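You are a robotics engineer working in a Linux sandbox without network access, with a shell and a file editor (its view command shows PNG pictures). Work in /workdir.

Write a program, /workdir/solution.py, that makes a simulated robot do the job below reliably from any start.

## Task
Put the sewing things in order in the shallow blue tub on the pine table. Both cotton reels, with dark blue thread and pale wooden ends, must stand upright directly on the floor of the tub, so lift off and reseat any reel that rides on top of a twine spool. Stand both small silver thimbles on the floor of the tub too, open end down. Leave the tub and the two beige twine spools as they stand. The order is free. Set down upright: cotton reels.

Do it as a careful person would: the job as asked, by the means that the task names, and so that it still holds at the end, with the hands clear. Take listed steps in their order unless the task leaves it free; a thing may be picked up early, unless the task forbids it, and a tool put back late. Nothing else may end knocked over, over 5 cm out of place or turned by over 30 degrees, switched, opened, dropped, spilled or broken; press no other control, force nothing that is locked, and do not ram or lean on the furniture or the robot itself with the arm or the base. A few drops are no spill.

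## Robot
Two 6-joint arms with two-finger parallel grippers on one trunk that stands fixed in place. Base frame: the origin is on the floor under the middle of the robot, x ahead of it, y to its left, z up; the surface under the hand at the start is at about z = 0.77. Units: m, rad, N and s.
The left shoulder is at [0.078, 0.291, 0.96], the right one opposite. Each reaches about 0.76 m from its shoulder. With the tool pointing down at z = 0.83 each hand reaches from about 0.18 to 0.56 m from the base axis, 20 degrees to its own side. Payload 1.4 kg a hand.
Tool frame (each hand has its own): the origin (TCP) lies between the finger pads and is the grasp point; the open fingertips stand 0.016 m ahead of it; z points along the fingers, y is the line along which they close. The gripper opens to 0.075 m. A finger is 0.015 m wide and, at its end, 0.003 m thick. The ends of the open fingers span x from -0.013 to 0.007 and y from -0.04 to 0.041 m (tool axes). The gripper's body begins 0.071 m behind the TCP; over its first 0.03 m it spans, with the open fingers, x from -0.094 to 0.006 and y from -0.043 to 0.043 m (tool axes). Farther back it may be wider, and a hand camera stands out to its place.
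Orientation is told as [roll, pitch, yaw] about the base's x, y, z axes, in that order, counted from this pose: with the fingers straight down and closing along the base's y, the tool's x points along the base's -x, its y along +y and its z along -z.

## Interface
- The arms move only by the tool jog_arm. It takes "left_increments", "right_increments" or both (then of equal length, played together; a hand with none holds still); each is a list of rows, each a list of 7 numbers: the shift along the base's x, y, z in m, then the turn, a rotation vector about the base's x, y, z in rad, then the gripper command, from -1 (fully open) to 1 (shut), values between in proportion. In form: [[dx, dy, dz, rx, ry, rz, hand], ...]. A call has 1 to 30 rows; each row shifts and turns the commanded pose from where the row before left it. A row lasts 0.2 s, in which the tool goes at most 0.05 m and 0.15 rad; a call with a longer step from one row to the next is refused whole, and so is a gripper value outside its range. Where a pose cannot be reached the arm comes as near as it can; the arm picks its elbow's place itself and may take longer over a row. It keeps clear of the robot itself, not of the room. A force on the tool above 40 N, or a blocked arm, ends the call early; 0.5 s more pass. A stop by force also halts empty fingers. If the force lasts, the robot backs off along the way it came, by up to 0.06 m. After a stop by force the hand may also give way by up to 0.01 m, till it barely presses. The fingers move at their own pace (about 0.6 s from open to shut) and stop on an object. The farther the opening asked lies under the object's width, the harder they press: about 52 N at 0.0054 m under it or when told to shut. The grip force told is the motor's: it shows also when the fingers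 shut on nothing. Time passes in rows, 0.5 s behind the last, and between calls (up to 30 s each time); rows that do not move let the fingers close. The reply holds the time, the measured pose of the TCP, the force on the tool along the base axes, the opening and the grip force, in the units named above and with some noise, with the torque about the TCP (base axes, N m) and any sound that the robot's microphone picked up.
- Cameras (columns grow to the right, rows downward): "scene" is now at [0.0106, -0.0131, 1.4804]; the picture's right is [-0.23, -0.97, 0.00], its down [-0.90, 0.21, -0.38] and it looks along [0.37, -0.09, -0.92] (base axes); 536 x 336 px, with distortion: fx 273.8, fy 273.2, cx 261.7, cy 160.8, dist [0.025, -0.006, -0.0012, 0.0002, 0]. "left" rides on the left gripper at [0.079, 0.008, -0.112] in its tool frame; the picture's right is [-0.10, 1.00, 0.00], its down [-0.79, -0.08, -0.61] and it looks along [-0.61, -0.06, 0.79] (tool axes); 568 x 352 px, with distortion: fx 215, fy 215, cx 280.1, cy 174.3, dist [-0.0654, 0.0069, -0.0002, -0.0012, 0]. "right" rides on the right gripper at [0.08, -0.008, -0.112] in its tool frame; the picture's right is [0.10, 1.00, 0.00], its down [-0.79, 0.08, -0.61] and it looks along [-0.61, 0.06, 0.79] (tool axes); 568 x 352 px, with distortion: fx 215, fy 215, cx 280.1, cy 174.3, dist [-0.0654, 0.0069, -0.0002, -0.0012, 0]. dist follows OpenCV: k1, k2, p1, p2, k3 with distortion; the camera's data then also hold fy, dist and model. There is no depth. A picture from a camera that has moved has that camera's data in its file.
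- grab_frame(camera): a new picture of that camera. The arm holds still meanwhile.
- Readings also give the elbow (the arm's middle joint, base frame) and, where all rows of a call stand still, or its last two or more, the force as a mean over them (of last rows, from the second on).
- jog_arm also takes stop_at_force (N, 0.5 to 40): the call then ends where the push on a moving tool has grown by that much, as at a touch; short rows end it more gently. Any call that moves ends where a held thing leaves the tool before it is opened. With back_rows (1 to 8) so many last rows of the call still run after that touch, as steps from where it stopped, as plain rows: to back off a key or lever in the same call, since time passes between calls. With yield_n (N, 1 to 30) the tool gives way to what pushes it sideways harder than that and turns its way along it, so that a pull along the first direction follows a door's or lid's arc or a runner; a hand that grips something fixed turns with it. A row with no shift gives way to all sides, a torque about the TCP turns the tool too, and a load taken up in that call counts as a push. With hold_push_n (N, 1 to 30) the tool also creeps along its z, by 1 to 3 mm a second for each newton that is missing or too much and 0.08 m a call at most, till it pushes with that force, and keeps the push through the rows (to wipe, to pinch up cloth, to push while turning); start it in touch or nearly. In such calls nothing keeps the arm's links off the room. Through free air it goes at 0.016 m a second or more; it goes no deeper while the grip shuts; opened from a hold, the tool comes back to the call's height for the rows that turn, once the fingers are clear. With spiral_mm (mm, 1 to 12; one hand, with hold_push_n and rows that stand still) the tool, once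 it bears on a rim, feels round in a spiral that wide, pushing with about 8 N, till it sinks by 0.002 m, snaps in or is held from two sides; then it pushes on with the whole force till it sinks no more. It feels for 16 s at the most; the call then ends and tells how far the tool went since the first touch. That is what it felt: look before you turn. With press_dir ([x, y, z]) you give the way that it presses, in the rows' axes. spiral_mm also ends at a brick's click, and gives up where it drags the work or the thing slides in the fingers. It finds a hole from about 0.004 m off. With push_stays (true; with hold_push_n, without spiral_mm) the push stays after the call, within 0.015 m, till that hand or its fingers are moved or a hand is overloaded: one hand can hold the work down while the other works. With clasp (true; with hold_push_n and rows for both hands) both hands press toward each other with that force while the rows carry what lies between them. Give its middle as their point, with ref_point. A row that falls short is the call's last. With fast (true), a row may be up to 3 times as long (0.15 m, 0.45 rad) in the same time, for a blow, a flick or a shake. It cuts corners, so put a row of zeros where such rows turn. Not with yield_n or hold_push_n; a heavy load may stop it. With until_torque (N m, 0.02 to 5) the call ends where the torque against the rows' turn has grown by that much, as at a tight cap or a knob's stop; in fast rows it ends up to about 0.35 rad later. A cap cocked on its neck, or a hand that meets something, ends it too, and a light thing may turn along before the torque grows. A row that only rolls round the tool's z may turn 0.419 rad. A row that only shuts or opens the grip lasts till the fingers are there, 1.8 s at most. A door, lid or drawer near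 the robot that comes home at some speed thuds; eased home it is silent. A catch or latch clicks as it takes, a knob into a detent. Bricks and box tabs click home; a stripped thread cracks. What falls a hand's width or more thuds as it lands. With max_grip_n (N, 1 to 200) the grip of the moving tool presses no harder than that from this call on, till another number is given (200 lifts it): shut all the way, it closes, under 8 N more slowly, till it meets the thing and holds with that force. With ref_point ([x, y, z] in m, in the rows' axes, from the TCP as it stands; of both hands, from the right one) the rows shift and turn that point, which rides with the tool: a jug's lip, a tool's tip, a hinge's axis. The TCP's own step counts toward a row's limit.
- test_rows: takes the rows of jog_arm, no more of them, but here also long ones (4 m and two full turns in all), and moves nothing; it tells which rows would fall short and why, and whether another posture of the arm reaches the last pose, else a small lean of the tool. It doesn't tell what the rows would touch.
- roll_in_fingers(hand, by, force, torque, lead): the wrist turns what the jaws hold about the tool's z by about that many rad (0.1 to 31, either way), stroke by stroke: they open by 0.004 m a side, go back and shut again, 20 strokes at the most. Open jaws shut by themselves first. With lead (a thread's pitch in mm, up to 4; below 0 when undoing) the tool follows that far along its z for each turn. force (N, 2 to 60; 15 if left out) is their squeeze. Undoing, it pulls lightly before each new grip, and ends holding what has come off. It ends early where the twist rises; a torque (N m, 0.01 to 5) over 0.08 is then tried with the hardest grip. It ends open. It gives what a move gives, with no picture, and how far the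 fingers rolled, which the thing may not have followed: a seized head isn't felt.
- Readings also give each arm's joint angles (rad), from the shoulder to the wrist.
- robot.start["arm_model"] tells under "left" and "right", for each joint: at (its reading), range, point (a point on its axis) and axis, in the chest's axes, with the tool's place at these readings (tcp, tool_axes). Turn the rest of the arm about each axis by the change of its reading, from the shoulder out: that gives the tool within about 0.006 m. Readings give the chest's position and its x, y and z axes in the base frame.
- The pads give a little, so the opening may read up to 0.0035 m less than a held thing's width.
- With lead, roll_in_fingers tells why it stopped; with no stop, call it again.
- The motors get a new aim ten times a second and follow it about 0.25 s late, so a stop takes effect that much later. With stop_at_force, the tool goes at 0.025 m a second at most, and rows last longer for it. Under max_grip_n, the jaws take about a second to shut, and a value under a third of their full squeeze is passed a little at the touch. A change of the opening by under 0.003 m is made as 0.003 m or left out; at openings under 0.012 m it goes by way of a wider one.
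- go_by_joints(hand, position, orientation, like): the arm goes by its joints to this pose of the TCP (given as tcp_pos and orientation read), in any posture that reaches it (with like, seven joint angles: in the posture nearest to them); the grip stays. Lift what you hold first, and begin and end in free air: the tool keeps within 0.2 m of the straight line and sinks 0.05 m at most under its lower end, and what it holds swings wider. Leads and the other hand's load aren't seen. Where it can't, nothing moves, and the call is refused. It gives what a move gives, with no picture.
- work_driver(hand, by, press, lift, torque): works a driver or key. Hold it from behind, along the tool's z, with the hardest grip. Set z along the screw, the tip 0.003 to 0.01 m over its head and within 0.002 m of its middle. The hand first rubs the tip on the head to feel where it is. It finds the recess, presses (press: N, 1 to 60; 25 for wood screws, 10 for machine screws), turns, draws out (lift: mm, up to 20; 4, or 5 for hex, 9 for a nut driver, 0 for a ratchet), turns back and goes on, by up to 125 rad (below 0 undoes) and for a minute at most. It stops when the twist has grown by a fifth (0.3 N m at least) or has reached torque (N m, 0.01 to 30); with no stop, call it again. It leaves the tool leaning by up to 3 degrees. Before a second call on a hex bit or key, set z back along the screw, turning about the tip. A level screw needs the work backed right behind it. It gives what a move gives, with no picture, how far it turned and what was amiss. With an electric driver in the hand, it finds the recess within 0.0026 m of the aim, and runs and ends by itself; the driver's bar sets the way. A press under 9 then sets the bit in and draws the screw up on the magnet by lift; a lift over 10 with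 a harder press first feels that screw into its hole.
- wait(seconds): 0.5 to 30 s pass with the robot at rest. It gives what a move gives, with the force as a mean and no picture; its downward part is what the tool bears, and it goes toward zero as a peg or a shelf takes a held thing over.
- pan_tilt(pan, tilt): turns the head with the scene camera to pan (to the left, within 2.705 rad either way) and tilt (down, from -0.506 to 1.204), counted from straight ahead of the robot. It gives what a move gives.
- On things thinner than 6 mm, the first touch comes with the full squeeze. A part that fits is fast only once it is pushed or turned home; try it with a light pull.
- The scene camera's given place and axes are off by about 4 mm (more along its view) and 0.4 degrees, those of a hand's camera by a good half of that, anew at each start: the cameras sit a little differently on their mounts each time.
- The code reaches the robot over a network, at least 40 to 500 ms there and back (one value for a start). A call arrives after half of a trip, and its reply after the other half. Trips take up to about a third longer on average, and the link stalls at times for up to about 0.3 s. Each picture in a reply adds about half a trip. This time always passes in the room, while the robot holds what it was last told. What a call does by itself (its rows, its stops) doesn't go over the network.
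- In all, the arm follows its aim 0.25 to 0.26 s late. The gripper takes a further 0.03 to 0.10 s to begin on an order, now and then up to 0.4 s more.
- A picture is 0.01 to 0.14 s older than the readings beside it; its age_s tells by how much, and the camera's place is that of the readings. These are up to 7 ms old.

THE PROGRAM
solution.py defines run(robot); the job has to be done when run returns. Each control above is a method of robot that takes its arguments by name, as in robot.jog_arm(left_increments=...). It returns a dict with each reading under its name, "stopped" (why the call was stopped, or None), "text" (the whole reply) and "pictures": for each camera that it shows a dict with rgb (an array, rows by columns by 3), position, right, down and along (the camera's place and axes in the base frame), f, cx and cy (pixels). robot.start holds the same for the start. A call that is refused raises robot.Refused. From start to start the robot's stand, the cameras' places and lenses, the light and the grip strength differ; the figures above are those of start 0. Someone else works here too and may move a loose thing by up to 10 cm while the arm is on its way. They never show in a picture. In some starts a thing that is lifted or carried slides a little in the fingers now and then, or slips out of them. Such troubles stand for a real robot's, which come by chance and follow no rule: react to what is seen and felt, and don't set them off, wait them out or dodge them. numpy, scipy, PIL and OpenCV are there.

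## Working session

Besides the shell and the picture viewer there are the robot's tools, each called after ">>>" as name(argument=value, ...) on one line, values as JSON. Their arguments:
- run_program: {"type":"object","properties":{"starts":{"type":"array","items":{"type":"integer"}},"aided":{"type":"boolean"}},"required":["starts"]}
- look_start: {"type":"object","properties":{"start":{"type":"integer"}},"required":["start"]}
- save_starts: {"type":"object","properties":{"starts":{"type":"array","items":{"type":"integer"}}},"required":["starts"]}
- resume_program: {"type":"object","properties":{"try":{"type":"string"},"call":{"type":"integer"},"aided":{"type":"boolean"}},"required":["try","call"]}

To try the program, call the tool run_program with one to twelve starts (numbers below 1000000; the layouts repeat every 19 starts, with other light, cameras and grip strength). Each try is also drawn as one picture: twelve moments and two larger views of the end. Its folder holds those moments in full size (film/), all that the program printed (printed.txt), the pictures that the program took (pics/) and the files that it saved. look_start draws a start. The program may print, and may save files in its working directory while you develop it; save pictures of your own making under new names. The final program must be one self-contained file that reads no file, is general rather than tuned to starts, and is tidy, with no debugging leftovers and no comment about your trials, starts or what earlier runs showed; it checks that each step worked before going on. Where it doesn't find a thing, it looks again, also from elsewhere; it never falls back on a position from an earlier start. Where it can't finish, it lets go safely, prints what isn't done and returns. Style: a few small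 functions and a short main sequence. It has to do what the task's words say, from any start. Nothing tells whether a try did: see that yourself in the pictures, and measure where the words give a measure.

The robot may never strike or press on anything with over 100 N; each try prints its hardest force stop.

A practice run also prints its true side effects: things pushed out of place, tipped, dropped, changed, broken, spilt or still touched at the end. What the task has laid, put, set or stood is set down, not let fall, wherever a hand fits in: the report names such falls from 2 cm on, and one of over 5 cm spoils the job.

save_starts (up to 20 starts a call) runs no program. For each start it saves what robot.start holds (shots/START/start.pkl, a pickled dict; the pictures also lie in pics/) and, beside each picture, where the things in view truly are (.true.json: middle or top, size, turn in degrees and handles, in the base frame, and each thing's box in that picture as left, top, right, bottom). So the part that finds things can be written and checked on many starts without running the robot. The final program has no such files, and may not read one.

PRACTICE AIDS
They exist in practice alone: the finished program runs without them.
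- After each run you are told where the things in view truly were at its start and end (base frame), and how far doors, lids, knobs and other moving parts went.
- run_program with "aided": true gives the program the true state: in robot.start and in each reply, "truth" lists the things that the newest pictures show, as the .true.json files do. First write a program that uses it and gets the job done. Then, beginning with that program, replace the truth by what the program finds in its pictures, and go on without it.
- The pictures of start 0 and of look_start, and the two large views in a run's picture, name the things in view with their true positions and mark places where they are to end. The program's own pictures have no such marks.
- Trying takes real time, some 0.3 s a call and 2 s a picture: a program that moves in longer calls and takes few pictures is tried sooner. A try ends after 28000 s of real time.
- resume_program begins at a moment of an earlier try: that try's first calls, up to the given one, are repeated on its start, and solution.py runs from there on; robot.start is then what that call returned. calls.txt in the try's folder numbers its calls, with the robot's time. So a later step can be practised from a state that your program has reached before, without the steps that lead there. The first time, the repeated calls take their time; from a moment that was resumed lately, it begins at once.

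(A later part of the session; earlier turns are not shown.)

```bash
cd /workdir && ls && cat -n prog.py | sed -n 1,420p
```

```text
aided.py
collect.py
crops.py
dump.py
ev.py
ft.py
ft2.py
geo.py
gt.py
gt0.pkl
gt1.pkl
gt2.pkl
gt3.pkl
gts.pkl
kin.py
mkset.py
mkset2.py
picks.pkl
pics
pics.py
prog.py
prog_v0.py
rec.pkl
rows.pkl
runs
set1.pkl
sheet.py
shots
showfit.py
solution.py
start0
stats.py
story.py
t1.py
t10.py
t11.py
t12.py
t13.py
t14.py
t15.py
t16.py
t17.py
t18.py
t19.py
t2.py
t20.py
t21.py
t22.py
t3.py
t4.py
t5.py
t6.py
t7.py
t8.py
t9.py
view
vis.py
wrap.py
     1	"""Stand both cotton reels and both thimbles upright on the floor of the blue tub.
     2	
     3	Every round looks afresh, moves one thing and so also checks the round before. The head camera
     4	finds the tub and rough spots on the table. The hand cameras find the exact poses, and the tub's
     5	outline in their pictures tells where the hand truly is.
     6	"""
     7	from collections import namedtuple
     8	
     9	import cv2
    10	import numpy as np
    11	from scipy.ndimage import maximum_filter, percentile_filter
    12	from scipy.optimize import least_squares
    13	from scipy.spatial.transform import Rotation
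    14	
    15	TABLE, FLOOR, RIM, SPOOL_TOP = .770, .774, .800, .810   # heights, m
    16	TRAVEL = .880                   # height at which an empty hand moves about
    17	ROUNDS, OPEN, SQUEEZE = 14, .0755, 15
    18	UP = np.array([0., 0., 1.])
    19	DOWN = np.diag([-1., 1., -1.])  # the tool's axes with the fingers straight down
    20	
    21	# Points in the tool frame; a finger's sections are (z, x of the slanted edge, thickness).
    22	PINCH, LENS = np.array([-.001, 0, .0115]), np.array([.08, 0, -.112])
    23	FINGER = np.array([[.015, -.005, .003], [-.013, -.027, .0066], [-.05, -.056, .023], [-.071, -.072, .026]])
    24	
    25	
    26	class Setback(Exception):
    27	    """A step did not work; the next round looks again."""
    28	
    29	
    30	# ---------------------------------------------------------------- geometry
    31	
    32	def unit(v):
    33	    return v / (np.linalg.norm(v, axis=-1, keepdims=True) + 1e-12)
    34	
    35	
    36	def turn(vector):
    37	    return Rotation.from_rotvec(vector).as_matrix()
    38	
    39	
    40	def grid(*ranges):
    41	    return np.stack(np.meshgrid(*ranges, indexing="ij"), -1).reshape(-1, len(ranges))
    42	
    43	
    44	def ramp(x, zero, one):
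    45	    return np.clip((x - zero) / (one - zero), 0, 1)
    46	
    47	
    48	def beyond(a, b):
    49	    """Signed distance from a box, given the distances past its faces in two directions."""
    50	    return np.hypot(np.maximum(a, 0), np.maximum(b, 0)) + np.minimum(np.maximum(a, b), 0)
    51	
    52	
    53	def attitude(heading, lean):
    54	    """Tool axes: closing level, facing along heading, fingertips leaning ahead."""
    55	    return Rotation.from_euler("yz", np.stack(np.broadcast_arrays(-lean, heading), -1)).as_matrix() @ DOWN
    56	
    57	
    58	class Tub:
    59	    def __init__(self, pose):
    60	        self.mid, self.rot = np.r_[pose[:2], 0], turn(UP * pose[2])
    61	
    62	    def place(self, local):
    63	        return self.mid + local @ self.rot.T
    64	
    65	    def outside(self, points):
    66	        """Level distance from the wall, negative within the tub."""
    67	        local = abs((points - self.mid) @ self.rot)
    68	        return beyond(local[..., 0] - .0635, local[..., 1] - .0835)
    69	
    70	    def ground(self, points):
    71	        return np.where(self.outside(points) < 0, FLOOR, TABLE)
    72	
    73	    def hides(self, points, eye):
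    74	        """Whether the wall stands between the eye and the points."""
    75	        at_rim = eye + (points - eye) * np.minimum((eye[2] - RIM) / (eye[2] - points[..., 2:]), 1)
    76	        return self.outside(points) * self.outside(at_rim) < 0
    77	
    78	    def corners(self):
    79	        angle = (np.arange(4)[:, None] + np.linspace(0, 1, 6)).ravel() * np.pi / 2
    80	        quadrant = np.repeat([[1, 1, 1], [-1, 1, 1], [-1, -1, 1], [1, -1, 1]], 6, 0)
    81	        rounding = .0104 * np.c_[np.cos(angle), np.sin(angle), 0 * angle]
    82	        return self.place(np.vstack([quadrant * c + rounding for c in ([.0546, .0746, RIM - .0007], [.0519, .0719, TABLE])]))
    83	
    84	
    85	# ---------------------------------------------------------------- the things
    86	# Their points are (sideways, toward the camera, along the axis); edges also carry a normal.
    87	
    88	def arc(height, radius, half, outward):
    89	    c, s = np.cos(np.radians(np.linspace(20, 160, 6))), np.sin(np.radians(np.linspace(20, 160, 6)))
    90	    return np.c_[radius * c, half * radius * s, np.full(6, height), c, half * s, outward * s]
    91	
    92	
    93	def flank(side, low, high):
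    94	    height, radius = np.linspace(low, high, 6).T
    95	    return np.c_[side * radius, 0 * radius, height, np.tile([side, 0, 0], (6, 1))]
    96	
    97	
    98	def ring(heights, radius, degrees):
    99	    return np.array([[radius * np.cos(a), radius * np.sin(a), h] for h in heights for a in np.radians(degrees)])
   100	
   101	
   102	Kind = namedtuple("Kind", "name radius half taper edges body top")
   103	Thing = namedtuple("Thing", "kind centre axis score")
   104	FRONT, ROUND = (55, 90, 125), np.arange(0, 360, 60)
   105	REEL = Kind("cotton reel", .0145, .016, 0,
   106	            np.vstack([arc(.016, .0142, -1, 1), arc(.014, .0142, 1, -1), arc(-.014, .0112, 1, -1)]
   107	                      + [flank(s, (-.012, .0112), (.001, .0112)) for s in (1, -1)]),
   108	            ring((-.010, -.005), .0112, FRONT), ring([.016], .008, ROUND))
   109	THIMBLE = Kind("thimble", .0085, .011, .12,
   110	               np.vstack([arc(.009, .0068, -1, 1), arc(-.011, .009, 1, -1)]
   111	                         + [flank(s, (-.010, .0089), (.008, .0069)) for s in (1, -1)]),
   112	               ring((-.008, -.003, .002), .008, (40, 65, 90, 115, 140)), np.vstack([ring([.010], .004, ROUND), [0, 0, .011]]))
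   113	SPOOL = Kind("twine spool", .015, .018, 0,
   114	             np.vstack([arc(.018, .014, -1, 1), arc(-.018, .014, 1, -1)]
   115	                       + [flank(s, (-.014, .0145), (.014, .0145)) for s in (1, -1)]),
   116	             ring((-.008, .002), .0145, FRONT), ring([.018], .008, ROUND))
   117	
   118	
   119	def rest_height(kind, axis):
   120	    """Height of a thing's centre over what it rests on."""
   121	    upright = abs(axis[..., 2])
   122	    return kind.half * upright + kind.radius * np.sqrt(np.maximum(1 - upright ** 2, 0)) - kind.half * kind.taper * (upright < .2)
   123	
   124	
   125	def in_place(thing, tub):
   126	    return thing.axis[2] > .9 and tub.outside(thing.centre) < 0 and thing.centre[2] - thing.kind.half < FLOOR + .005
   127	
   128	
   129	# ---------------------------------------------------------------- seeing
   130	
   131	class View:
   132	    def __init__(self, picture):
   133	        self.rgb = cv2.GaussianBlur(picture["rgb"].astype(np.float32), (0, 0), .7)
   134	        self.lens = np.array([[picture["f"], 0, picture["cx"]], [0, picture.get("fy", picture["f"]), picture["cy"]], [0, 0, 1]])
   135	        self.dist = np.array(picture.get("dist", np.zeros(5)), float)
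   136	        self.axes = Rotation.from_matrix(np.array([picture["right"], picture["down"], picture["along"]]).T).as_matrix()
   137	        self.eye = np.array(picture["position"], float)
   138	
   139	    def pixels(self, points):
   140	        p = ((points - self.eye) @ self.axes).astype(np.float32)
   141	        x, y = (np.clip(p[..., i] / np.maximum(p[..., 2], .01), -2, 2) for i in (0, 1))
   142	        k1, k2, p1, p2, k3 = self.dist.astype(np.float32)
   143	        q = x * x + y * y
   144	        bulge = 1 + q * (k1 + q * (k2 + q * k3)) + 2 * (p1 * y + p2 * x)
   145	        flat = np.stack([x * bulge + p2 * q, y * bulge + p1 * q], -1)
   146	        return flat * np.float32(self.lens.diagonal()[:2]) + np.float32(self.lens[:2, 2])
   147	
   148	    def flat(self, pixels):
   149	        return cv2.undistortPoints(np.reshape(pixels, (-1, 1, 2)).astype(float), self.lens, self.dist)[:, 0]
   150	
   151	    def on_table(self, pixels):
   152	        rays = np.c_[self.flat(pixels), np.ones(len(pixels))] @ self.axes.T
   153	        return self.eye + rays * (TABLE - self.eye[2]) / np.minimum(rays[:, 2:], -1e-3)
   154	
   155	    def sample(self, pixels):
   156	        """Colours at a 2-D array of pixels; NaN where the picture shows nothing."""
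   157	        return cv2.remap(self.rgb, np.float32(pixels), None, cv2.INTER_LINEAR, borderValue=(np.nan,) * 3)
   158	
   159	    def colours(self, points):
   160	        return self.sample(self.pixels(points))
   161	
   162	    def hide(self, points):
   163	        cv2.fillConvexPoly(self.rgb, cv2.convexHull(self.pixels(points).round().astype(np.int32)), (np.nan,) * 3)
   164	
   165	
   166	def warmth(c):
   167	    return (c[..., 0] - c[..., 2]) / (c[..., 0] + c[..., 2] + 10)
   168	
   169	
   170	def purple(c):
   171	    return (c[..., 0] + c[..., 2] - 2 * c[..., 1]) / (c.sum(-1) * 2 / 3 + 10)
   172	
   173	
   174	def contrast(a, b):
   175	    step = np.nan_to_num(np.linalg.norm(a - b, axis=-1) / (np.linalg.norm(a + b, axis=-1) / 2 + 20))
   176	    return step / (step + .3)
   177	
   178	
   179	def climb(score, x, steps):
   180	    """Search ever finer grids round x; score rates many rows at once."""
   181	    for step in steps:
   182	        tries = x + grid(*[np.arange(-3, 4)] * len(x)) * step
   183	        scores = score(tries)
   184	        x = tries[scores.argmax()]
   185	    return x, scores.max()
   186	
   187	
   188	def tub_edge(view, near, coolness):
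   189	    """Undistorted picture points at which the blue tub borders on the wood."""
   190	    blue = warmth(view.rgb) < coolness
   191	    blue[blue] = np.linalg.norm((view.on_table(np.argwhere(blue)[:, ::-1]) - near)[:, :2], axis=1) < .22
   192	    _, labels, stats, _ = cv2.connectedComponentsWithStats(cv2.morphologyEx(np.uint8(blue), cv2.MORPH_OPEN, np.ones((3, 3))))
   193	    area = np.r_[0, stats[1:, 4]]
   194	    if area.max() < 150:
   195	        return np.zeros((0, 2))
   196	    hull = cv2.convexHull(np.argwhere((area > .15 * area.max())[labels])[:, ::-1].astype(np.int32))[:, 0]
   197	    edge = np.array([np.r_[a + unit(d) * s, unit(d)[::-1] * [1, -1]]
   198	                     for a, d in zip(hull, np.roll(hull, -1, 0) - hull) for s in np.arange(0, np.linalg.norm(d), 2.)])
   199	    across = np.arange(-6, 14.01, .5)
   200	    colours = view.sample(edge[:, None, :2] + edge[:, None, 2:] * across[:, None])
   201	    rise = np.nan_to_num(np.gradient(colours[..., 0] - colours[..., 2], axis=1)).clip(0)
   202	    i, k = np.arange(len(edge)), 6 + rise[:, 6:-10].argmax(1)
   203	    weight = rise ** 2 * (abs(across - across[k][:, None]) <= 2) + 1e-9
   204	    good = (warmth(colours[i, k + 6]) > .2) & (warmth(colours[i, k + 10]) > .2) & (warmth(colours[i, k - 6]) < coolness + .04)
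   205	    points = edge[:, :2] + edge[:, 2:] * ((weight * across).sum(1) / weight.sum(1))[:, None]
   206	    return view.flat(points)[good]
   207	
   208	
   209	def fit_outline(view, edge, corners, start, sigma):
   210	    """Fit x, kept near start, so that corners(x) in camera axes outline the edge; None if they don't."""
   211	    def misses(x):
   212	        seen = corners(x)
   213	        flat = seen[:, :2] / np.maximum(seen[:, 2:], .01)
   214	        hull = flat[cv2.convexHull(np.float32(flat), returnPoints=False)[:, 0]]
   215	        normals = unit((np.roll(hull, -1, 0) - hull)[:, ::-1] * [1, -1])
   216	        return (edge @ normals.T - (hull * normals).sum(1)).max(1) * view.lens[0, 0]
   217	
   218	    if len(edge) < 30:
   219	        return None
   220	    x = start
   221	    for scale in (8, 3, 1, .5):
   222	        weight = 1 / np.hypot(1, misses(x) / scale) / max(scale, 1)
   223	        x = least_squares(lambda y: np.r_[weight * misses(y), (y - start) / sigma], x, x_scale=sigma).x
   224	    return x if np.mean(abs(misses(x)) < 1.5) > .6 else None
   225	
   226	
   227	def locate_tub(view):
   228	    edge = tub_edge(view, np.array([.46, 0, 0]), .22)
   229	    if len(edge) >= 30:
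   230	        rays = np.c_[edge, np.ones(len(edge))] @ view.axes.T
   231	        middle, sides, angle = cv2.minAreaRect(np.float32(view.eye + rays * (RIM - view.eye[2]) / rays[:, 2:])[:, :2].copy())
   232	        start = np.r_[middle, np.radians(angle + 90 * (sides[0] > sides[1]))]
   233	        pose = fit_outline(view, edge, lambda x: (Tub(x).corners() - view.eye) @ view.axes, start, np.array([.05, .05, .3]))
   234	        if pose is not None:
   235	            return Tub(pose)
   236	    return None
   237	
   238	
   239	def table_spots(view, tub):
   240	    """Small patches on the table that are less warm than the wood round them, clearest first."""
   241	    xs, ys = np.arange(-.24, .24, .003), np.arange(-.34, .34, .003)
   242	    points = (tub.mid + grid(xs, ys, [TABLE + .012])).reshape(len(xs), len(ys), 3)
   243	    warm = np.nan_to_num(warmth(view.colours(points)))
   244	    circle = abs(np.hypot(*np.mgrid[-9:10, -9:10]) - 9) < .5
   245	    wood = percentile_filter(warm, 25, footprint=circle)
   246	    depth = wood - cv2.GaussianBlur(warm, (0, 0), 1)
   247	    peaks = (depth == maximum_filter(depth, 11)) & (depth > .05) & (wood > .3) & (tub.outside(points) > .008) & ~tub.hides(points, view.eye)
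   248	    return list(points[peaks][np.argsort(-depth[peaks])][:6])
   249	
   250	
   251	def colour_fit(kind, standing, body, top, beside):
   252	    """From 0 to 1: how well the colours on a thing's side, on its end and beside it suit its kind."""
   253	    side, end, around = body.mean(1), top.mean(1), np.median(beside, 1)
   254	    if kind is REEL:
   255	        return [ramp(warmth(top).min(1), 0, .15), ramp(warmth(end) - warmth(side), .03, .12),
   256	                ramp(purple(side), -.04, 0), ramp(purple(side) - purple(around), .02, .06)]
   257	    if kind is SPOOL:
   258	        return [ramp(warmth(top).min(1), 0, .15), ramp(warmth(body).min(1), -.05, .05), ramp(warmth(side) - warmth(around), .05, .2)]
   259	    # A thimble mirrors the ground, except where it faces up: on its cap or, lying, all along its side.
   260	    rows = body.reshape(len(body), 3, -1, 3).transpose(1, 2, 0, 3)
   261	    bright, dull = (end[None], side) if standing else ((rows ** 6).mean(1) ** (1 / 6), rows.min(1))
   262	    return [ramp(abs(warmth(bright) - warmth(around)), .05, .15).min(0), ramp(abs(warmth(bright) - .1), .22, .14).min(0),
   263	            ramp(bright.min(-1) / (around.min(-1) + 5), *((.95, 1.25) if standing else (.7, 1))).min(0), ramp(bright.min(-1) / (dull.min(-1) + 5), 1.1, 1.5).min(0)]
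   264	
   265	
   266	def match(view, kind, centres, axes, blur):
   267	    """How well the view shows a thing's colours and outline in each of these poses; NaN if hidden."""
   268	    sight = view.eye - centres
   269	    axes = np.broadcast_to(axes, sight.shape)
   270	    side = unit(np.cross(axes, sight))
   271	    near, facing = np.cross(side, axes), np.sign((axes * sight).sum(-1, keepdims=True))
   272	    frame = np.stack([side, near * facing, axes] if kind.taper else [side, near, axes * facing], 1)
   273	    beside = ring([-.006, .006], kind.radius + .005, (0, 180))
   274	    body, top, beside = (view.colours(centres[:, None] + p @ frame) for p in (kind.body, kind.top, beside))
   275	    score = np.prod(colour_fit(kind, abs(axes[0, 2]) > .7, body, top, np.nan_to_num(beside)), 0)
   276	    score[view.tub.hides(centres, view.eye)] = np.nan
   277	    some = score > 0
   278	    if some.any():
   279	        point = centres[some, None] + kind.edges[:, :3] @ frame[some]
   280	        normal = kind.edges[:, 3:] @ frame[some] * max(blur, 1.2 * np.linalg.norm(sight[0]) / view.lens[0, 0])
   281	        across, along = (contrast(view.colours(point - d), view.colours(point + d))
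   282	                         for d in (normal, np.cross(normal, unit(sight[some])[:, None])))
   283	        score[some] *= (across - along).clip(0).mean(1)
   284	    return score
   285	
   286	
   287	def rate(views, kind, centres, axes, blur=0):
   288	    """The match over the views that show a pose; what only one of several views supports counts little."""
   289	    roots = np.sqrt([match(view, kind, centres, axes, blur) for view in views])
   290	    return (np.nansum(roots, 0) / np.maximum(np.isfinite(roots).sum(0), min(len(views), 2))) ** 2
   291	
   292	
   293	def refine(views, thing, steps=(.0007, .0002)):
   294	    """Shift a thing on its support, and turn it if it lies, to where it matches best."""
   295	    lying = abs(thing.axis[2]) < .5
   296	
   297	    def poses(x):
   298	        return thing.centre + np.c_[x[:, :2], 0 * x[:, 0]], turn(np.outer(x[:, -1] * 100 * lying, UP)) @ thing.axis
   299	
   300	    x, score = climb(lambda x: rate(views, thing.kind, *poses(x)), np.zeros(2 + lying), steps)
   301	    return Thing(thing.kind, *(p[0] for p in poses(x[None])), score)
   302	
   303	
   304	def rest_poses():
   305	    """Every way in which a thing can rest: its kind, its axis and how far it is raised."""
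   306	    yield from [(SPOOL, UP, 0), (REEL, UP, 0), (REEL, UP, SPOOL_TOP - FLOOR), (THIMBLE, UP, 0), (THIMBLE, -UP, 0)]
   307	    for kind, count in ((REEL, 9), (THIMBLE, 18)):
   308	        for angle in np.radians(20 * np.arange(count)):
   309	            yield kind, unit(np.array([np.cos(angle), np.sin(angle), -kind.taper])), 0
   310	
   311	
   312	def candidates(views, tub, middle, reach):
   313	    """Poses within reach of a point in which the views may show a thing."""
   314	    offsets = np.arange(-reach, reach, .0025)
   315	    places = middle * [1, 1, 0] + grid(offsets, offsets, [0])
   316	    outside = tub.outside(places)
   317	    for kind, axis, raised in rest_poses():
   318	        centres = places + np.outer(tub.ground(places) + raised + rest_height(kind, axis), UP)
   319	        possible = (abs(outside) > kind.radius - .001) & ((outside < 0) | (kind is not SPOOL and not raised))
   320	        if possible.any():
   321	            scores = np.zeros(len(places))
   322	            scores[possible] = rate(views, kind, centres[possible], axis, .002)
   323	            peaks = (scores == maximum_filter(scores.reshape(len(offsets), -1), 7).ravel()) & (scores > .03)
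   324	            yield from (refine(views, Thing(kind, centre, axis, 0)) for centre in centres[peaks])
   325	
   326	
   327	def find(views, tub, middle, reach):
   328	    """The things that the views show within reach of a point."""
   329	    things = distinct(candidates(views, tub, middle, reach + .02))
   330	    return [t for t in things if t.score > .1 and abs(t.centre - middle)[:2].max() < reach]
   331	
   332	
   333	def distinct(things):
   334	    """Of things that claim the same place, keep the best match."""
   335	    kept = []
   336	    for thing in sorted(things, key=lambda t: -t.score * (1 if t.axis[2] > .9 else .8)):
   337	        if all(np.linalg.norm(thing.centre - k.centre) > .85 * (thing.kind.radius + k.kind.radius) for k in kept):
   338	            kept.append(thing)
   339	    return kept
   340	
   341	
   342	def mount_error(view, pos, rot, gap):
   343	    """How far the camera sits from its given place (tool axes), told by the open fingertips."""
   344	    edges = np.vstack([np.linspace([.007, .0028, .013, 0, 1, 0], [.007, .006, -.013, 0, 1, 0], 6),
   345	                       np.linspace([-.005, 0, .015, 0, -1, 0], [-.025, 0, -.011, 0, -1, 0], 4),
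   346	                       [[.007, .001, .015, 0, 0, 1.5]] * 2, [.003, 0, .015, 0, -1, 0]]) + [0, gap / 2 + .0006, 0, 0, 0, 0]
   347	    points, normals = np.hsplit(np.vstack([edges, edges * [1, -1, 1, 1, -1, 1]]), 2)
   348	    shift = np.zeros(3)
   349	    for step, reach in ((.002, .0015), (.0007, .0008), (.0002, .0007)):
   350	        shift, _ = climb(lambda x: contrast(*[view.colours(pos + (points + s * normals - x[:, None]) @ rot.T)
   351	                                              for s in (-reach, reach)]).mean(-1), shift, [step])
   352	    return shift
   353	
   354	
   355	# ---------------------------------------------------------------- moving
   356	
   357	def finger_sections(gap, side, sections=FINGER):
   358	    return np.array([[(x, side * (gap / 2 + y), z) for x in np.linspace(far, .007, 3) for y in (0, thick)] for z, far, thick in sections])
   359	
   360	
   361	class Arm:
   362	    """One arm. pos and rot are its true pose: the reading plus the error that its camera last saw."""
   363	
   364	    def __init__(self, robot, side):
   365	        self.robot, self.side, self.sign = robot, side, 1 if side == "left" else -1
   366	        self.shoulder = np.array([.06, .3 * self.sign, .96])
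   367	        self.headings = -self.sign * np.radians(np.arange(-55, 116, 10))
   368	        self.error, self.mounts = np.zeros(6), []
   369	        self.opening, self.parked, self.other = OPEN, False, None
   370	        self.read(robot.start)
   371	        self.aim = self.reading
   372	
   373	    def read(self, reply):
   374	        self.reading = np.array(reply[self.side + "_tcp_pos"]), Rotation.from_euler("xyz", reply[self.side + "_orientation"]).as_matrix() @ DOWN
   375	        self.gap = reply[self.side + "_finger_gap"]
   376	
   377	    @property
   378	    def pos(self):
   379	        return self.reading[0] + self.error[:3]
   380	
   381	    @property
   382	    def rot(self):
   383	        return turn(self.error[3:]) @ self.reading[1]
   384	
   385	    def as_read(self, pos, rot):
   386	        return pos - self.error[:3], turn(-self.error[3:]) @ rot
   387	
   388	    def bearing(self, point):
   389	        return np.arctan2(point[..., 1] - self.shoulder[1], point[..., 0] - self.shoulder[0])
   390	
   391	    def joints(self, pos, rot):
   392	        """Rise of the upper arm, bend of the elbow, pitch and roll of the wrist."""
   393	        pos, rot = self.as_read(pos, rot)
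   394	        x, y, z = np.moveaxis(rot, -1, 0)
   395	        wrist = pos - .166 * z - .044 * x - self.shoulder
   396	        out = unit(wrist * [1, 1, 0])
   397	        pitch = np.arctan2(-z[..., 2], (z * out).sum(-1))
   398	        ahead, above = (wrist * out).sum(-1) - .02 - .074 * np.cos(pitch), wrist[..., 2] + .074 * np.sin(pitch)
   399	        rise, bend = np.arctan2(above, ahead), 2 * np.arccos(np.minimum(np.hypot(ahead, above) / .516, 1))
   400	        across = np.cross(UP, out)
   401	        return rise + bend / 2, bend, pitch + rise - bend / 2 - .24, np.arctan2((x * across).sum(-1), (y * across).sum(-1))
   402	
   403	    def reaches(self, pos, rot, spare=0):
   404	        """Whether the poses lie well within the joints' ranges; a nearly straight arm lurches."""
   405	        _, bend, pitch, roll = self.joints(pos, rot)
   406	        return (bend > .65 + spare) & (bend < 2.6) & (pitch < 1.42 - spare / 3) & (abs(roll) < 1.9)
   407	
   408	    def jog(self, path, rest=1, **options):
   409	        grip, rows = 1 - 2 * self.opening / OPEN, []
   410	        for pos, rot in path:
   411	            rows.append(np.r_[pos - self.aim[0], Rotation.from_matrix(rot @ self.aim[1].T).as_rotvec(), grip].tolist())
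   412	            self.aim = pos, rot
   413	        rows += [[0] * 6 + [grip]] * rest
   414	        for i in range(0, len(rows), 30):
   415	            reply = self.robot.jog_arm(**{self.side + "_increments": rows[i:i + 30]}, **options)
   416	            self.read(reply)
   417	            if reply["stopped"] or "out of reach" in reply["text"]:
   418	                self.aim = self.reading
   419	                raise Setback(f"the {self.side} arm stopped short")
   420	
```

```bash
cd /workdir && cat -n prog.py | sed -n 420,800p; cat wrap.py; cat collect.py
```

```text
   420	
   421	    def glide(self, goal, lead, lag, step):
   422	        """Ease from the measured pose to the goal, with the command ahead by lead and lag."""
   423	        pos, rot = self.reading
   424	        shift, twist = goal[0] - pos, Rotation.from_matrix(goal[1] @ rot.T).as_rotvec()
   425	        count = int(max(1, np.linalg.norm(shift) / step, np.linalg.norm(twist) / .085) + 1)
   426	        shares = (1 - np.cos(np.linspace(0, np.pi, count + 1)[1:])) / 2
   427	        self.parked = False
   428	        self.jog([(pos + s * shift + lead, lag @ turn(s * twist) @ rot) for s in shares])
   429	
   430	    def go(self, pos, rot, step=.028):
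   431	        """Move with an allowance for the shoulder's friction, which opposes its way of turning."""
   432	        rising = self.joints(pos, rot)[0] > self.joints(self.pos, self.rot)[0]
   433	        self.glide(self.as_read(pos, rot), UP * (.008 if rising else -.004), np.eye(3), step)
   434	
   435	    def steer(self, pos, rot, step=.005):
   436	        """Go on in the same direction, keeping the lead that the command has now."""
   437	        self.glide(self.as_read(pos, rot), self.aim[0] - self.reading[0], self.aim[1] @ self.reading[1].T, step)
   438	
   439	    def set_opening(self, opening):
   440	        self.opening = opening
   441	        self.jog([], rest=3, max_grip_n=SQUEEZE)
   442	
   443	    def rise(self):
   444	        if self.pos[2] < TRAVEL - .012:
   445	            self.go(np.r_[self.pos[:2], TRAVEL], self.rot, step=.012)
   446	
   447	    def travel(self, pos, rot, opening=OPEN):
   448	        self.other.park()
   449	        self.rise()
   450	        self.opening = opening
   451	        self.go(pos, rot)
   452	
   453	    def park(self):
   454	        if not self.parked:
   455	            self.rise()
   456	            self.opening = OPEN
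   457	            self.go(np.array([.28, .36 * self.sign, .98]), DOWN)
   458	            self.parked = True
   459	
   460	    def look(self, tub):
   461	        """Take a picture and correct the hand's pose by the tub in it; view.fits tells if that worked."""
   462	        view = View(self.robot.grab_frame(camera=self.side)["pictures"][self.side])
   463	        pos, rot = self.reading
   464	        if self.gap > .07:
   465	            self.mounts.append(mount_error(view, pos, rot, self.gap))
   466	        view.eye = view.eye + rot @ np.median(self.mounts, 0)
   467	        for side in (1, -1):
   468	            sections = pos + finger_sections(self.gap, side) @ rot.T
   469	            for pair in zip(sections, sections[1:]):
   470	                view.hide(np.vstack(pair))
   471	        eye, axes = view.eye, view.axes
   472	
   473	        def camera(error):
   474	            return pos + error[:3] + turn(error[3:]) @ (eye - pos), turn(error[3:]) @ axes
   475	
   476	        view.eye, view.axes = camera(self.error)
   477	        corners, sigma = tub.corners(), np.repeat([.003, .01] if self.error.any() else [.008, .08], 3)
   478	        error = fit_outline(view, tub_edge(view, tub.mid, .05), lambda e: (corners - camera(e)[0]) @ camera(e)[1], self.error, sigma)
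   479	        view.tub = tub
   480	        view.fits = error is not None and (abs(error - self.error) < 6 * sigma).all()
   481	        if view.fits:
   482	            self.error = error
   483	            view.eye, view.axes = camera(error)
   484	        return view
   485	
   486	    def look_round(self, point, tub, distance, swings):
   487	        """Views of a point from several sides, each as steep as the arm can hold the camera."""
   488	        ahead, views = LENS + distance * np.array([-.33, 0, .94]), []
   489	        for heading in np.clip(self.bearing(point) + np.radians(swings), self.headings.min(), self.headings.max()):
   490	            for rot in attitude(heading, np.radians(np.arange(15, 41, 5))):
   491	                pos = np.maximum(np.r_[point[:2], TABLE + .015] - rot @ ahead, [-1, -1, TRAVEL])
   492	                if self.reaches(pos, rot, 0 if self.error.any() else .3) and clearance(pos + HOUSING @ rot.T, tub, []) > 0:
   493	                    self.travel(pos, rot)
   494	                    views.append(self.look(tub))
   495	                    break
   496	        return views
   497	
   498	
   499	# ---------------------------------------------------------------- planning
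   500	
   501	HOUSING = np.vstack([grid(np.linspace(-.094, .006, 5), np.linspace(-.043, .043, 5), [-.069]),
   502	                     LENS + grid(*[np.linspace(-.024, .024, 3)] * 3)])
   503	LEANS = np.radians(np.arange(-35, 46, 5))
   504	Grip = namedtuple("Grip", "merit arm thing rot")
   505	Goal = namedtuple("Goal", "merit spot rot")
   506	
   507	
   508	def hand_points(gap):
   509	    sections = np.vstack([np.linspace(FINGER[0], FINGER[1], 4), np.linspace(FINGER[1], FINGER[2], 3)[1:]])
   510	    return np.vstack([finger_sections(gap, side, sections).reshape(-1, 3) for side in (1, -1)] + [HOUSING])
   511	
   512	
   513	def clearance(points, tub, things):
   514	    """Least distance of each set of points from the tub's wall, the things, the table and the trunk."""
   515	    gaps = [beyond(abs(tub.outside(points)) - .0015, points[..., 2] - RIM), points[..., 2] - TABLE + .008, points[..., 0] - .16]
   516	    for thing in things:
   517	        offset = points - thing.centre
   518	        along = offset @ thing.axis
   519	        across = np.sqrt(np.maximum((offset ** 2).sum(-1) - along ** 2, 0))
   520	        gaps.append(beyond(abs(along) - thing.kind.half, across - thing.kind.radius))
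   521	    return np.min(gaps, 0).min(-1)
   522	
   523	
   524	def usable(arm, pos, rot):
   525	    return arm.reaches(pos, rot) & arm.reaches(pos * [1, 1, 0] + UP * TRAVEL, rot)
   526	
   527	
   528	def grip_point(thing, rot):
   529	    """The TCP for pinching a thing with the fingertips just above what it rests on."""
   530	    base = thing.centre[2] - rest_height(thing.kind, thing.axis)
   531	    tips = -(rot @ np.array([[.007, -.005], [0, 0], [.015, .015]]))[..., 2, :].min(-1)
   532	    return (thing.centre - rot @ PINCH) * [1, 1, 0] + np.multiply.outer(base + thing.kind.radius * .55 + tips, UP)
   533	
   534	
   535	def held(thing, pos, rot):
   536	    """The thing in the frame of the tool that has centred it between its fingers."""
   537	    return thing._replace(centre=(thing.centre - pos) @ rot * [1, 0, 1], axis=unit(thing.axis @ rot * [1, 0, 1]))
   538	
   539	
   540	def release_point(load, spot, rot):
   541	    return spot + np.multiply.outer(rest_height(load.kind, rot @ load.axis), UP) - rot @ load.centre
   542	
   543	
   544	def best_goal(arm, load, tub, others, into_tub=True):
   545	    """Where and how to set a held thing down: upright in the tub, else upright or lying on the table."""
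   546	    slots = grid(np.linspace(-.042, .042, 7), np.linspace(-.0625, .0625, 11), [FLOOR])
   547	    untidy = np.linalg.norm(slots[:, None] - grid([-.028, .028], [-.05, 0, .05], [FLOOR]), axis=-1).min(1)
   548	    table = grid(np.arange(.28, .45, .04), np.arange(-.28, .29, .04), [TABLE])
   549	    table = table[tub.outside(table) > (.05 if into_tub else .12)]
   550	    spots = np.vstack([tub.place(slots), table])
   551	    worth = np.r_[.03 - .15 * untidy - (not into_tub), -.03 * abs(np.linalg.norm((table - arm.shoulder)[:, :2], axis=1) - .3)]
   552	    worth += .02 * arm.sign * (spots - tub.mid)[:, 1] * (spots[:, 2] == FLOOR)
   553	    rise = (attitude(0, LEANS) @ load.axis)[:, 2]
   554	    tilt = np.arccos(np.clip(rise if load.kind.taper else abs(rise), -1, 1))
   555	    poise = np.where(tilt < .45, .05 - .03 * tilt, np.where(abs(tilt - np.pi / 2) < .45, -.03 * abs(tilt - np.pi / 2), -1))
   556	    shape = ring([-load.kind.half, load.kind.half], load.kind.radius, np.arange(0, 360, 45)) @ np.array([np.cross([0, 1, 0], load.axis), [0, 1, 0], load.axis])
   557	    points = np.vstack([hand_points(2 * load.kind.radius + .012), load.centre + shape])
   558	    best = Goal(-.5, None, None)
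   559	    for k in np.argsort(-poise):
   560	        bonus = poise[k] + worth - (tilt[k] > .45) * (spots[:, 2] == FLOOR)
   561	        i, j = grid(np.flatnonzero(bonus > best.merit), np.arange(len(arm.headings))).T
   562	        rot = attitude(arm.headings, LEANS[k])[j]
   563	        pos = release_point(load, spots[i], rot)
   564	        ok = usable(arm, pos, rot)
   565	        if ok.any():
   566	            i, j, pos, rot = i[ok], j[ok], pos[ok], rot[ok]
   567	            room = clearance(pos[:, None] + points @ rot.transpose(0, 2, 1), tub, others)
   568	            merit = bonus[i] + np.minimum(room - .012, 0) - (room < .002) - .002 * abs(arm.headings[j] - .6 * arm.bearing(pos))
   569	            if merit.max() > best.merit:
   570	                best = Goal(merit.max(), spots[i[merit.argmax()]], rot[merit.argmax()])
   571	    return best
   572	
   573	
   574	def best_grip(arms, thing, tub, others, whim):
   575	    """The arm and attitude with most room for the fingers, both here and where the thing is to go."""
   576	    grips, points = [], hand_points(2 * thing.kind.radius + .016)
   577	    sight = np.linspace(PINCH, LENS, 9)[1:4]
   578	    standing = thing.axis[2] > .9
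   579	    for arm in arms:
   580	        headings = arm.headings
   581	        if abs(thing.axis[2]) < .5:
   582	            headings = np.arctan2(thing.axis[1], thing.axis[0]) + np.pi * np.array([-1, 0, 1])
   583	            headings = headings[abs(headings - arm.headings.mean()) < np.pi / 2]
   584	        for lean in LEANS[LEANS >= 0] if standing else LEANS:
   585	            rot = attitude(headings, lean)
   586	            pos = grip_point(thing, rot)
   587	            room, view = (clearance(pos[:, None] + p @ rot.transpose(0, 2, 1), tub, others) for p in (points, sight))
   588	            merit = np.minimum(room - .012, 0) + .3 * np.minimum(view, 0) - .006 * abs(lean - .26) + whim(len(headings))
   589	            merit -= .002 * abs(headings - .6 * arm.bearing(pos)) + ((room < -.002) | ~usable(arm, pos, rot))
   590	            if merit.max() > -.5:
   591	                k = merit.argmax()
   592	                goal = best_goal(arm, held(thing, pos[k], rot[k]), tub, others)
   593	                if goal.spot is not None:
   594	                    grips.append(Grip(merit[k] + goal.merit, arm, thing, rot[k]))
   595	    return max(grips, key=lambda grip: grip.merit, default=None)
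   596	
   597	
   598	# ---------------------------------------------------------------- the steps
   599	
   600	def overview(robot, arms):
   601	    """The tub and the spots on the table, from the head camera."""
   602	    for arm in arms:
   603	        arm.park()
   604	    for pan, tilt in ((0, 1.05), (.25, .95), (-.25, 1.15)):
   605	        robot.pan_tilt(pan=pan, tilt=tilt)
   606	        view = View(robot.grab_frame(camera="scene")["pictures"]["scene"])
   607	        tub = locate_tub(view)
   608	        if tub:
   609	            return tub, table_spots(view, tub)
   610	    raise Setback("the tub is not in sight")
   611	
   612	
   613	def survey(robot, arms, thorough):
   614	    """The tub and the things in and round it; if thorough, the whole table in reach is searched."""
   615	    tub, spots = overview(robot, arms)
   616	    views = []
   617	    for arm in arms:
   618	        fitting = [view for view in arm.look_round(tub.mid, tub, .28, (-25, 25)) if view.fits]
   619	        views += fitting
   620	        if not fitting:
   621	            arm.error = np.zeros(6)
   622	    if len(views) < 2:
   623	        raise Setback("the hand cameras do not show the tub")
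   624	    seen = find(views, tub, tub.mid, .11)
   625	    things = [t for t in seen if tub.outside(t.centre) < 0]
   626	    spots += [t.centre for t in seen if tub.outside(t.centre) > 0]
   627	    sweep = list(grid([.32, .44, .56], [-.24, -.12, 0, .12, .24], [TABLE])) if thorough else []
   628	    for i, spot in enumerate(sorted(spots, key=lambda s: s[1]) + sweep):
   629	        if i >= len(spots) and sum(t.kind is not SPOOL for t in things) >= 4:
   630	            break
   631	        if i >= len(spots) or all(np.linalg.norm((spot - t.centre)[:2]) > .02 for t in things):
   632	            arm = min(arms, key=lambda a: (not a.error.any(), np.linalg.norm(spot - a.shoulder)))
   633	            views = arm.look_round(spot, tub, .23, (-35, 0, 35))
   634	            things = distinct(things + (find(views, tub, spot, .035 if i < len(spots) else .065) if len(views) > 1 else []))
   635	    return tub, [t for kind in (REEL, THIMBLE, SPOOL) for t in [t for t in things if t.kind is kind][:2]]
   636	
   637	
   638	def obstacles(things, but):
   639	    """What the hand must avoid; a raised reel stands on a spool."""
   640	    hidden = [t.centre * [1, 1, 0] + UP * (FLOOR + SPOOL.half) for t in things if t.centre[2] > SPOOL_TOP]
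   641	    return [t for t in things if t is not but] + [Thing(SPOOL, centre, UP, 0) for centre in hidden]
   642	
   643	
   644	def pick_up(grip, tub):
   645	    """Home in on the thing, pinch and lift it; return it in the tool's frame."""
   646	    arm, thing, rot = grip.arm, grip.thing, grip.rot
   647	    point = grip_point(thing, rot)
   648	    arm.travel(np.r_[point[:2], max(TRAVEL, point[2] + .05)], rot, 2 * thing.kind.radius + .02)
   649	    arm.go(point + UP * .04, rot, step=.01)
   650	    for heights in ([.024], [.011, 0], []):
   651	        seen = refine([arm.look(tub)], thing, (.002, .0007, .0002))
   652	        if seen.score > .5 * thing.score:
   653	            thing, point = seen._replace(score=thing.score), grip_point(seen, rot)
   654	        elif heights:
   655	            raise Setback(f"the {thing.kind.name} is no longer where it was")
   656	        for height in heights:
   657	            arm.steer(point + UP * height, rot)
   658	    if np.linalg.norm(arm.pos - point) > .007:
   659	        raise Setback(f"the fingers did not get round the {thing.kind.name}")
   660	    arm.set_opening(0)
   661	    if not 1.3 < arm.gap / thing.kind.radius < 2.4:
   662	        arm.set_opening(2 * thing.kind.radius + .02)
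   663	        raise Setback(f"the fingers missed the {thing.kind.name}")
   664	    return held(thing, arm.pos, arm.rot)
   665	
   666	
   667	def check_hold(arm, load, view):
   668	    """The load as it now sits in the fingers."""
   669	    if arm.gap < load.kind.radius:
   670	        raise Setback(f"the {load.kind.name} slipped out")
   671	
   672	    def poses(x):
   673	        return load.centre + np.outer(x[:, 0], UP @ arm.rot), turn(np.outer(x[:, 1] * 40, [0, 1, 0])) @ load.axis
   674	
   675	    def score(x):
   676	        centres, axes = poses(x)
   677	        return rate([view], load.kind, arm.pos + centres @ arm.rot.T, axes @ arm.rot.T) - 300 * (x ** 2).sum(1)
   678	
   679	    x, best = climb(score, np.zeros(2), (.003, .001, .0003))
   680	    centres, axes = poses(x[None])
   681	    return load._replace(centre=centres[0], axis=axes[0]) if best > .1 else load
   682	
   683	
   684	def carry(arm, load, goal, others):
   685	    """Lift the load just clear of the rim and the other things and bring it over the goal."""
   686	    def foot():
   687	        return (arm.pos + arm.rot @ load.centre)[2] - rest_height(load.kind, arm.rot @ load.axis)
   688	
   689	    height = .011 + max([SPOOL_TOP] + [t.centre[2] + t.kind.half for t in others])
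   690	    height += .008 * (abs(arm.rot[2] - goal.rot[2]).max() > .3)
   691	    arm.go(arm.pos + UP * (height - foot()), arm.rot, step=.01)
   692	    if height - foot() > .003:
   693	        arm.steer(arm.pos + UP * (height - foot()), arm.rot)
   694	    if arm.gap < load.kind.radius:
   695	        raise Setback(f"the {load.kind.name} slipped out")
   696	    arm.go(release_point(load, np.r_[goal.spot[:2], height], goal.rot), goal.rot, step=.016)
   697	
   698	
   699	def lower(arm, load, goal, tub):
   700	    """Bring the load down onto the goal, watching both the tub and the load on the way."""
   701	    arm.go(release_point(load, goal.spot + UP * .036, goal.rot), goal.rot, step=.006)
   702	    for heights in ([.022], [.009, .0005]):
   703	        view = arm.look(tub)
   704	        load = check_hold(arm, load, view)
   705	        if goal.spot[2] == FLOOR and not view.fits:
   706	            raise Setback("the tub is not where it should be")
   707	        for height in heights:
   708	            point = release_point(load, goal.spot + UP * height, goal.rot)
   709	            arm.steer(point, goal.rot)
   710	    if np.linalg.norm(arm.pos - point) > .007:
   711	        raise Setback(f"the {load.kind.name} did not get down")
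   712	
   713	
   714	def set_down(arm, load, tub, others):
   715	    """Put the load in the tub or, failing that, on the table, and let go."""
   716	    for into_tub in (True, True, False, False):
   717	        goal = best_goal(arm, load, tub, others, into_tub)
   718	        try:
   719	            if goal.spot is not None:
   720	                carry(arm, load, goal, others)
   721	                lower(arm, load, goal, tub)
   722	                break
   723	        except Setback as setback:
   724	            if arm.gap < load.kind.radius:
   725	                raise
   726	            print("Keeping hold:", setback)
   727	    arm.set_opening(2 * load.kind.radius + .011)
   728	
   729	
   730	def left_to_do(tub, things):
   731	    missing = [(kind, 2 - sum(t.kind is kind and in_place(t, tub) for t in things)) for kind in (REEL, THIMBLE)]
   732	    return [f"{count} {kind.name}(s) not seen upright on the tub's floor" for kind, count in missing if count > 0]
   733	
   734	
   735	def move_one(arms, tub, things, whim):
   736	    """Move a misplaced thing, the highest first; tell whether there was one that a hand could take."""
   737	    misplaced = [t for t in things if t.kind is not SPOOL and not in_place(t, tub)]
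   738	    for thing in sorted(misplaced, key=lambda t: (-round(t.centre[2], 2), tub.outside(t.centre))):
   739	        others = obstacles(things, thing)
   740	        grip = best_grip([arm for arm in arms if arm.error.any()], thing, tub, others, whim)
   741	        if grip:
   742	            set_down(grip.arm, pick_up(grip, tub), tub, others)
   743	            return True
   744	    return False
   745	
   746	
   747	def run(robot):
   748	    arms = left, right = Arm(robot, "left"), Arm(robot, "right")
   749	    left.other, right.other = right, left
   750	    chance, setbacks, stuck, undone = np.random.default_rng(0), 0, 0, ["the tub and the things were not found"]
   751	    for rounds_left in range(ROUNDS, -1, -1):
   752	        try:
   753	            tub, things = survey(robot, arms, thorough=stuck > 1)
   754	            undone = left_to_do(tub, things)
   755	            if not undone or not rounds_left or stuck > 2:
   756	                break
   757	            stuck = 0 if move_one(arms, tub, things, lambda count: chance.normal(0, .0004 * setbacks, count)) else stuck + 1
   758	        except Setback as setback:
   759	            print("Trying again:", setback)
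   760	            setbacks += 1
   761	    for arm in arms:
   762	        arm.park()
   763	    print("Not done: " + "; ".join(undone) if undone else "Done.")


# ---------------- development wrapper ----------------
import pickle as _pickle, time as _time
_run = run
_LOG = []
def _plain(x):
    if isinstance(x, Thing): return dict(kind=x.kind.name, centre=np.array(x.centre), axis=np.array(x.axis), score=float(x.score))
    if isinstance(x, Grip): return dict(merit=x.merit, arm=x.arm.side, thing=_plain(x.thing), rot=x.rot)
    if isinstance(x, Goal): return dict(merit=x.merit, spot=x.spot, rot=x.rot)
    if isinstance(x, Tub): return dict(mid=x.mid, rot=x.rot)
    if isinstance(x, View): return dict(eye=x.eye, axes=x.axes, fits=getattr(x, 'fits', None))
    if isinstance(x, Arm): return dict(side=x.side, pos=x.pos, rot=x.rot, gap=x.gap, error=x.error.copy())
    if isinstance(x, (list, tuple)): return [_plain(y) for y in x]
    if isinstance(x, (np.ndarray, float, int, str, bool, type(None))): return x
    return None
_depth = [0]
def _spy(fn, name, inner=False):
    def call(*a, **k):
        t = _time.process_time(); _depth[0] += not inner
        try: r = fn(*a, **k)
        finally: _depth[0] -= not inner
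        if _depth[0] == 0: _LOG.append(('note', dict(name=name, args=_plain(a), cpu=_time.process_time() - t), _plain(r)))
        return r
    return call
for _n in 'locate_tub table_spots find refine best_grip best_goal check_hold'.split(): globals()[_n] = _spy(globals()[_n], _n)
pick_up = _spy(pick_up, 'pick_up', True)
Arm.look = _spy(Arm.look, 'look', True)
class _Proxy:
    def __init__(self, robot):
        self._r = robot; self.start = robot.start; self.Refused = robot.Refused; _LOG.append(('start', {}, robot.start))
    def __getattr__(self, name):
        def call(**kw):
            r = getattr(self._r, name)(**kw); _LOG.append((name, kw, r)); return r
        return call
def run(robot):
    p = _Proxy(robot)
    try: _run(p)
    finally: _pickle.dump(_LOG, open('log.pkl', 'wb'))


# ---------------- data collection ----------------
def _truth(p, tub):
    r = p.grab_frame(camera='scene'); out = []
    top = [t for t in r['truth'] if 'top' in t and 'tub' in t['name']][0]['top']; off = (tub.mid - top) * [1, 1, 0]
    for t in r['truth']:
        for k in (REEL, THIMBLE, SPOOL):
            if t['name'] == k.name and 'centre' in t: out.append(Thing(k, np.array(t['centre']) + off, UP, .2))
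    return out
def _views(arm, point, tub, dist, swings):
    ahead = LENS + dist * np.array([-.3, 0, .954])
    for swing in np.radians(swings):
        for lean in np.radians(np.arange(10, 41, 5)):
            rot = attitude(np.clip(arm.bearing(point) + swing, arm.headings.min(), arm.headings.max()), lean)
            pos = np.r_[point[:2], TABLE + .015] - rot @ ahead
            pos[2] = max(pos[2], TRAVEL)
            if arm.reaches(pos, rot) and clearance(pos + HOUSING @ rot.T, tub, []) > 0:
                arm.travel(pos, rot); arm.look(tub); break
def _all(p, arms, tub):
    for a in arms: a.park()
    T = _truth(p, tub)
    for a in arms:
        _views(a, tub.mid, tub, .27, [-45, 0, 45])
        for t in T:
            if tub.outside(t.centre) > 0 and (t.centre[1] - tub.mid[1]) * a.sign > 0: _views(a, t.centre, tub, .23, [-40, 0, 40])
def _lay(arm, thing, tub, spot, h2, l1=-.1, l2=.9):
    for l in np.arange(l1, .5, .05):
        rot = attitude(np.clip(arm.bearing(thing.centre), -.5, .5), l)
        if usable(arm, grip_point(thing, rot), rot): break
    load = pick_up(Grip(0, arm, thing, rot), tub)
    goal = Goal(0, spot, attitude(h2, l + 1.0))
    carry(arm, load, goal, [])
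    arm.go(release_point(load, goal.spot + UP * .03, goal.rot), goal.rot, step=.006)
    arm.look(tub)
    arm.steer(release_point(load, goal.spot + UP * .003, goal.rot), goal.rot)
    arm.set_opening(2 * load.kind.radius + .015)
def _run(p):
    arms = left, right = Arm(p, "left"), Arm(p, "right")
    left.other, right.other = right, left
    tub, spots = overview(p, arms); T = _truth(p, tub)
    for a in arms: a.look_at(tub.mid, tub, .29); a.look_at(tub.mid, tub, .27)
    _all(p, arms, tub)
    reels = sorted([t for t in T if t.kind is REEL], key=lambda t: -t.centre[2]); th = sorted([t for t in T if t.kind is THIMBLE], key=lambda t: t.centre[0])
    for arm, thing, spot, h in ((right, reels[0], tub.mid + [0.0, -.2, TABLE], .3), (left, th[0], tub.mid + [-.08, .2, TABLE], -.2), (right, reels[1], tub.mid + [.025, .0, FLOOR], .2), (left, th[1], tub.mid + [.02, .045, FLOOR], -.2)):
        try: _lay(arm, thing, tub, spot, h)
        except Setback as e: print(e); arm.set_opening(OPEN)
    _all(p, arms, tub)
    for a in arms: a.park()
```

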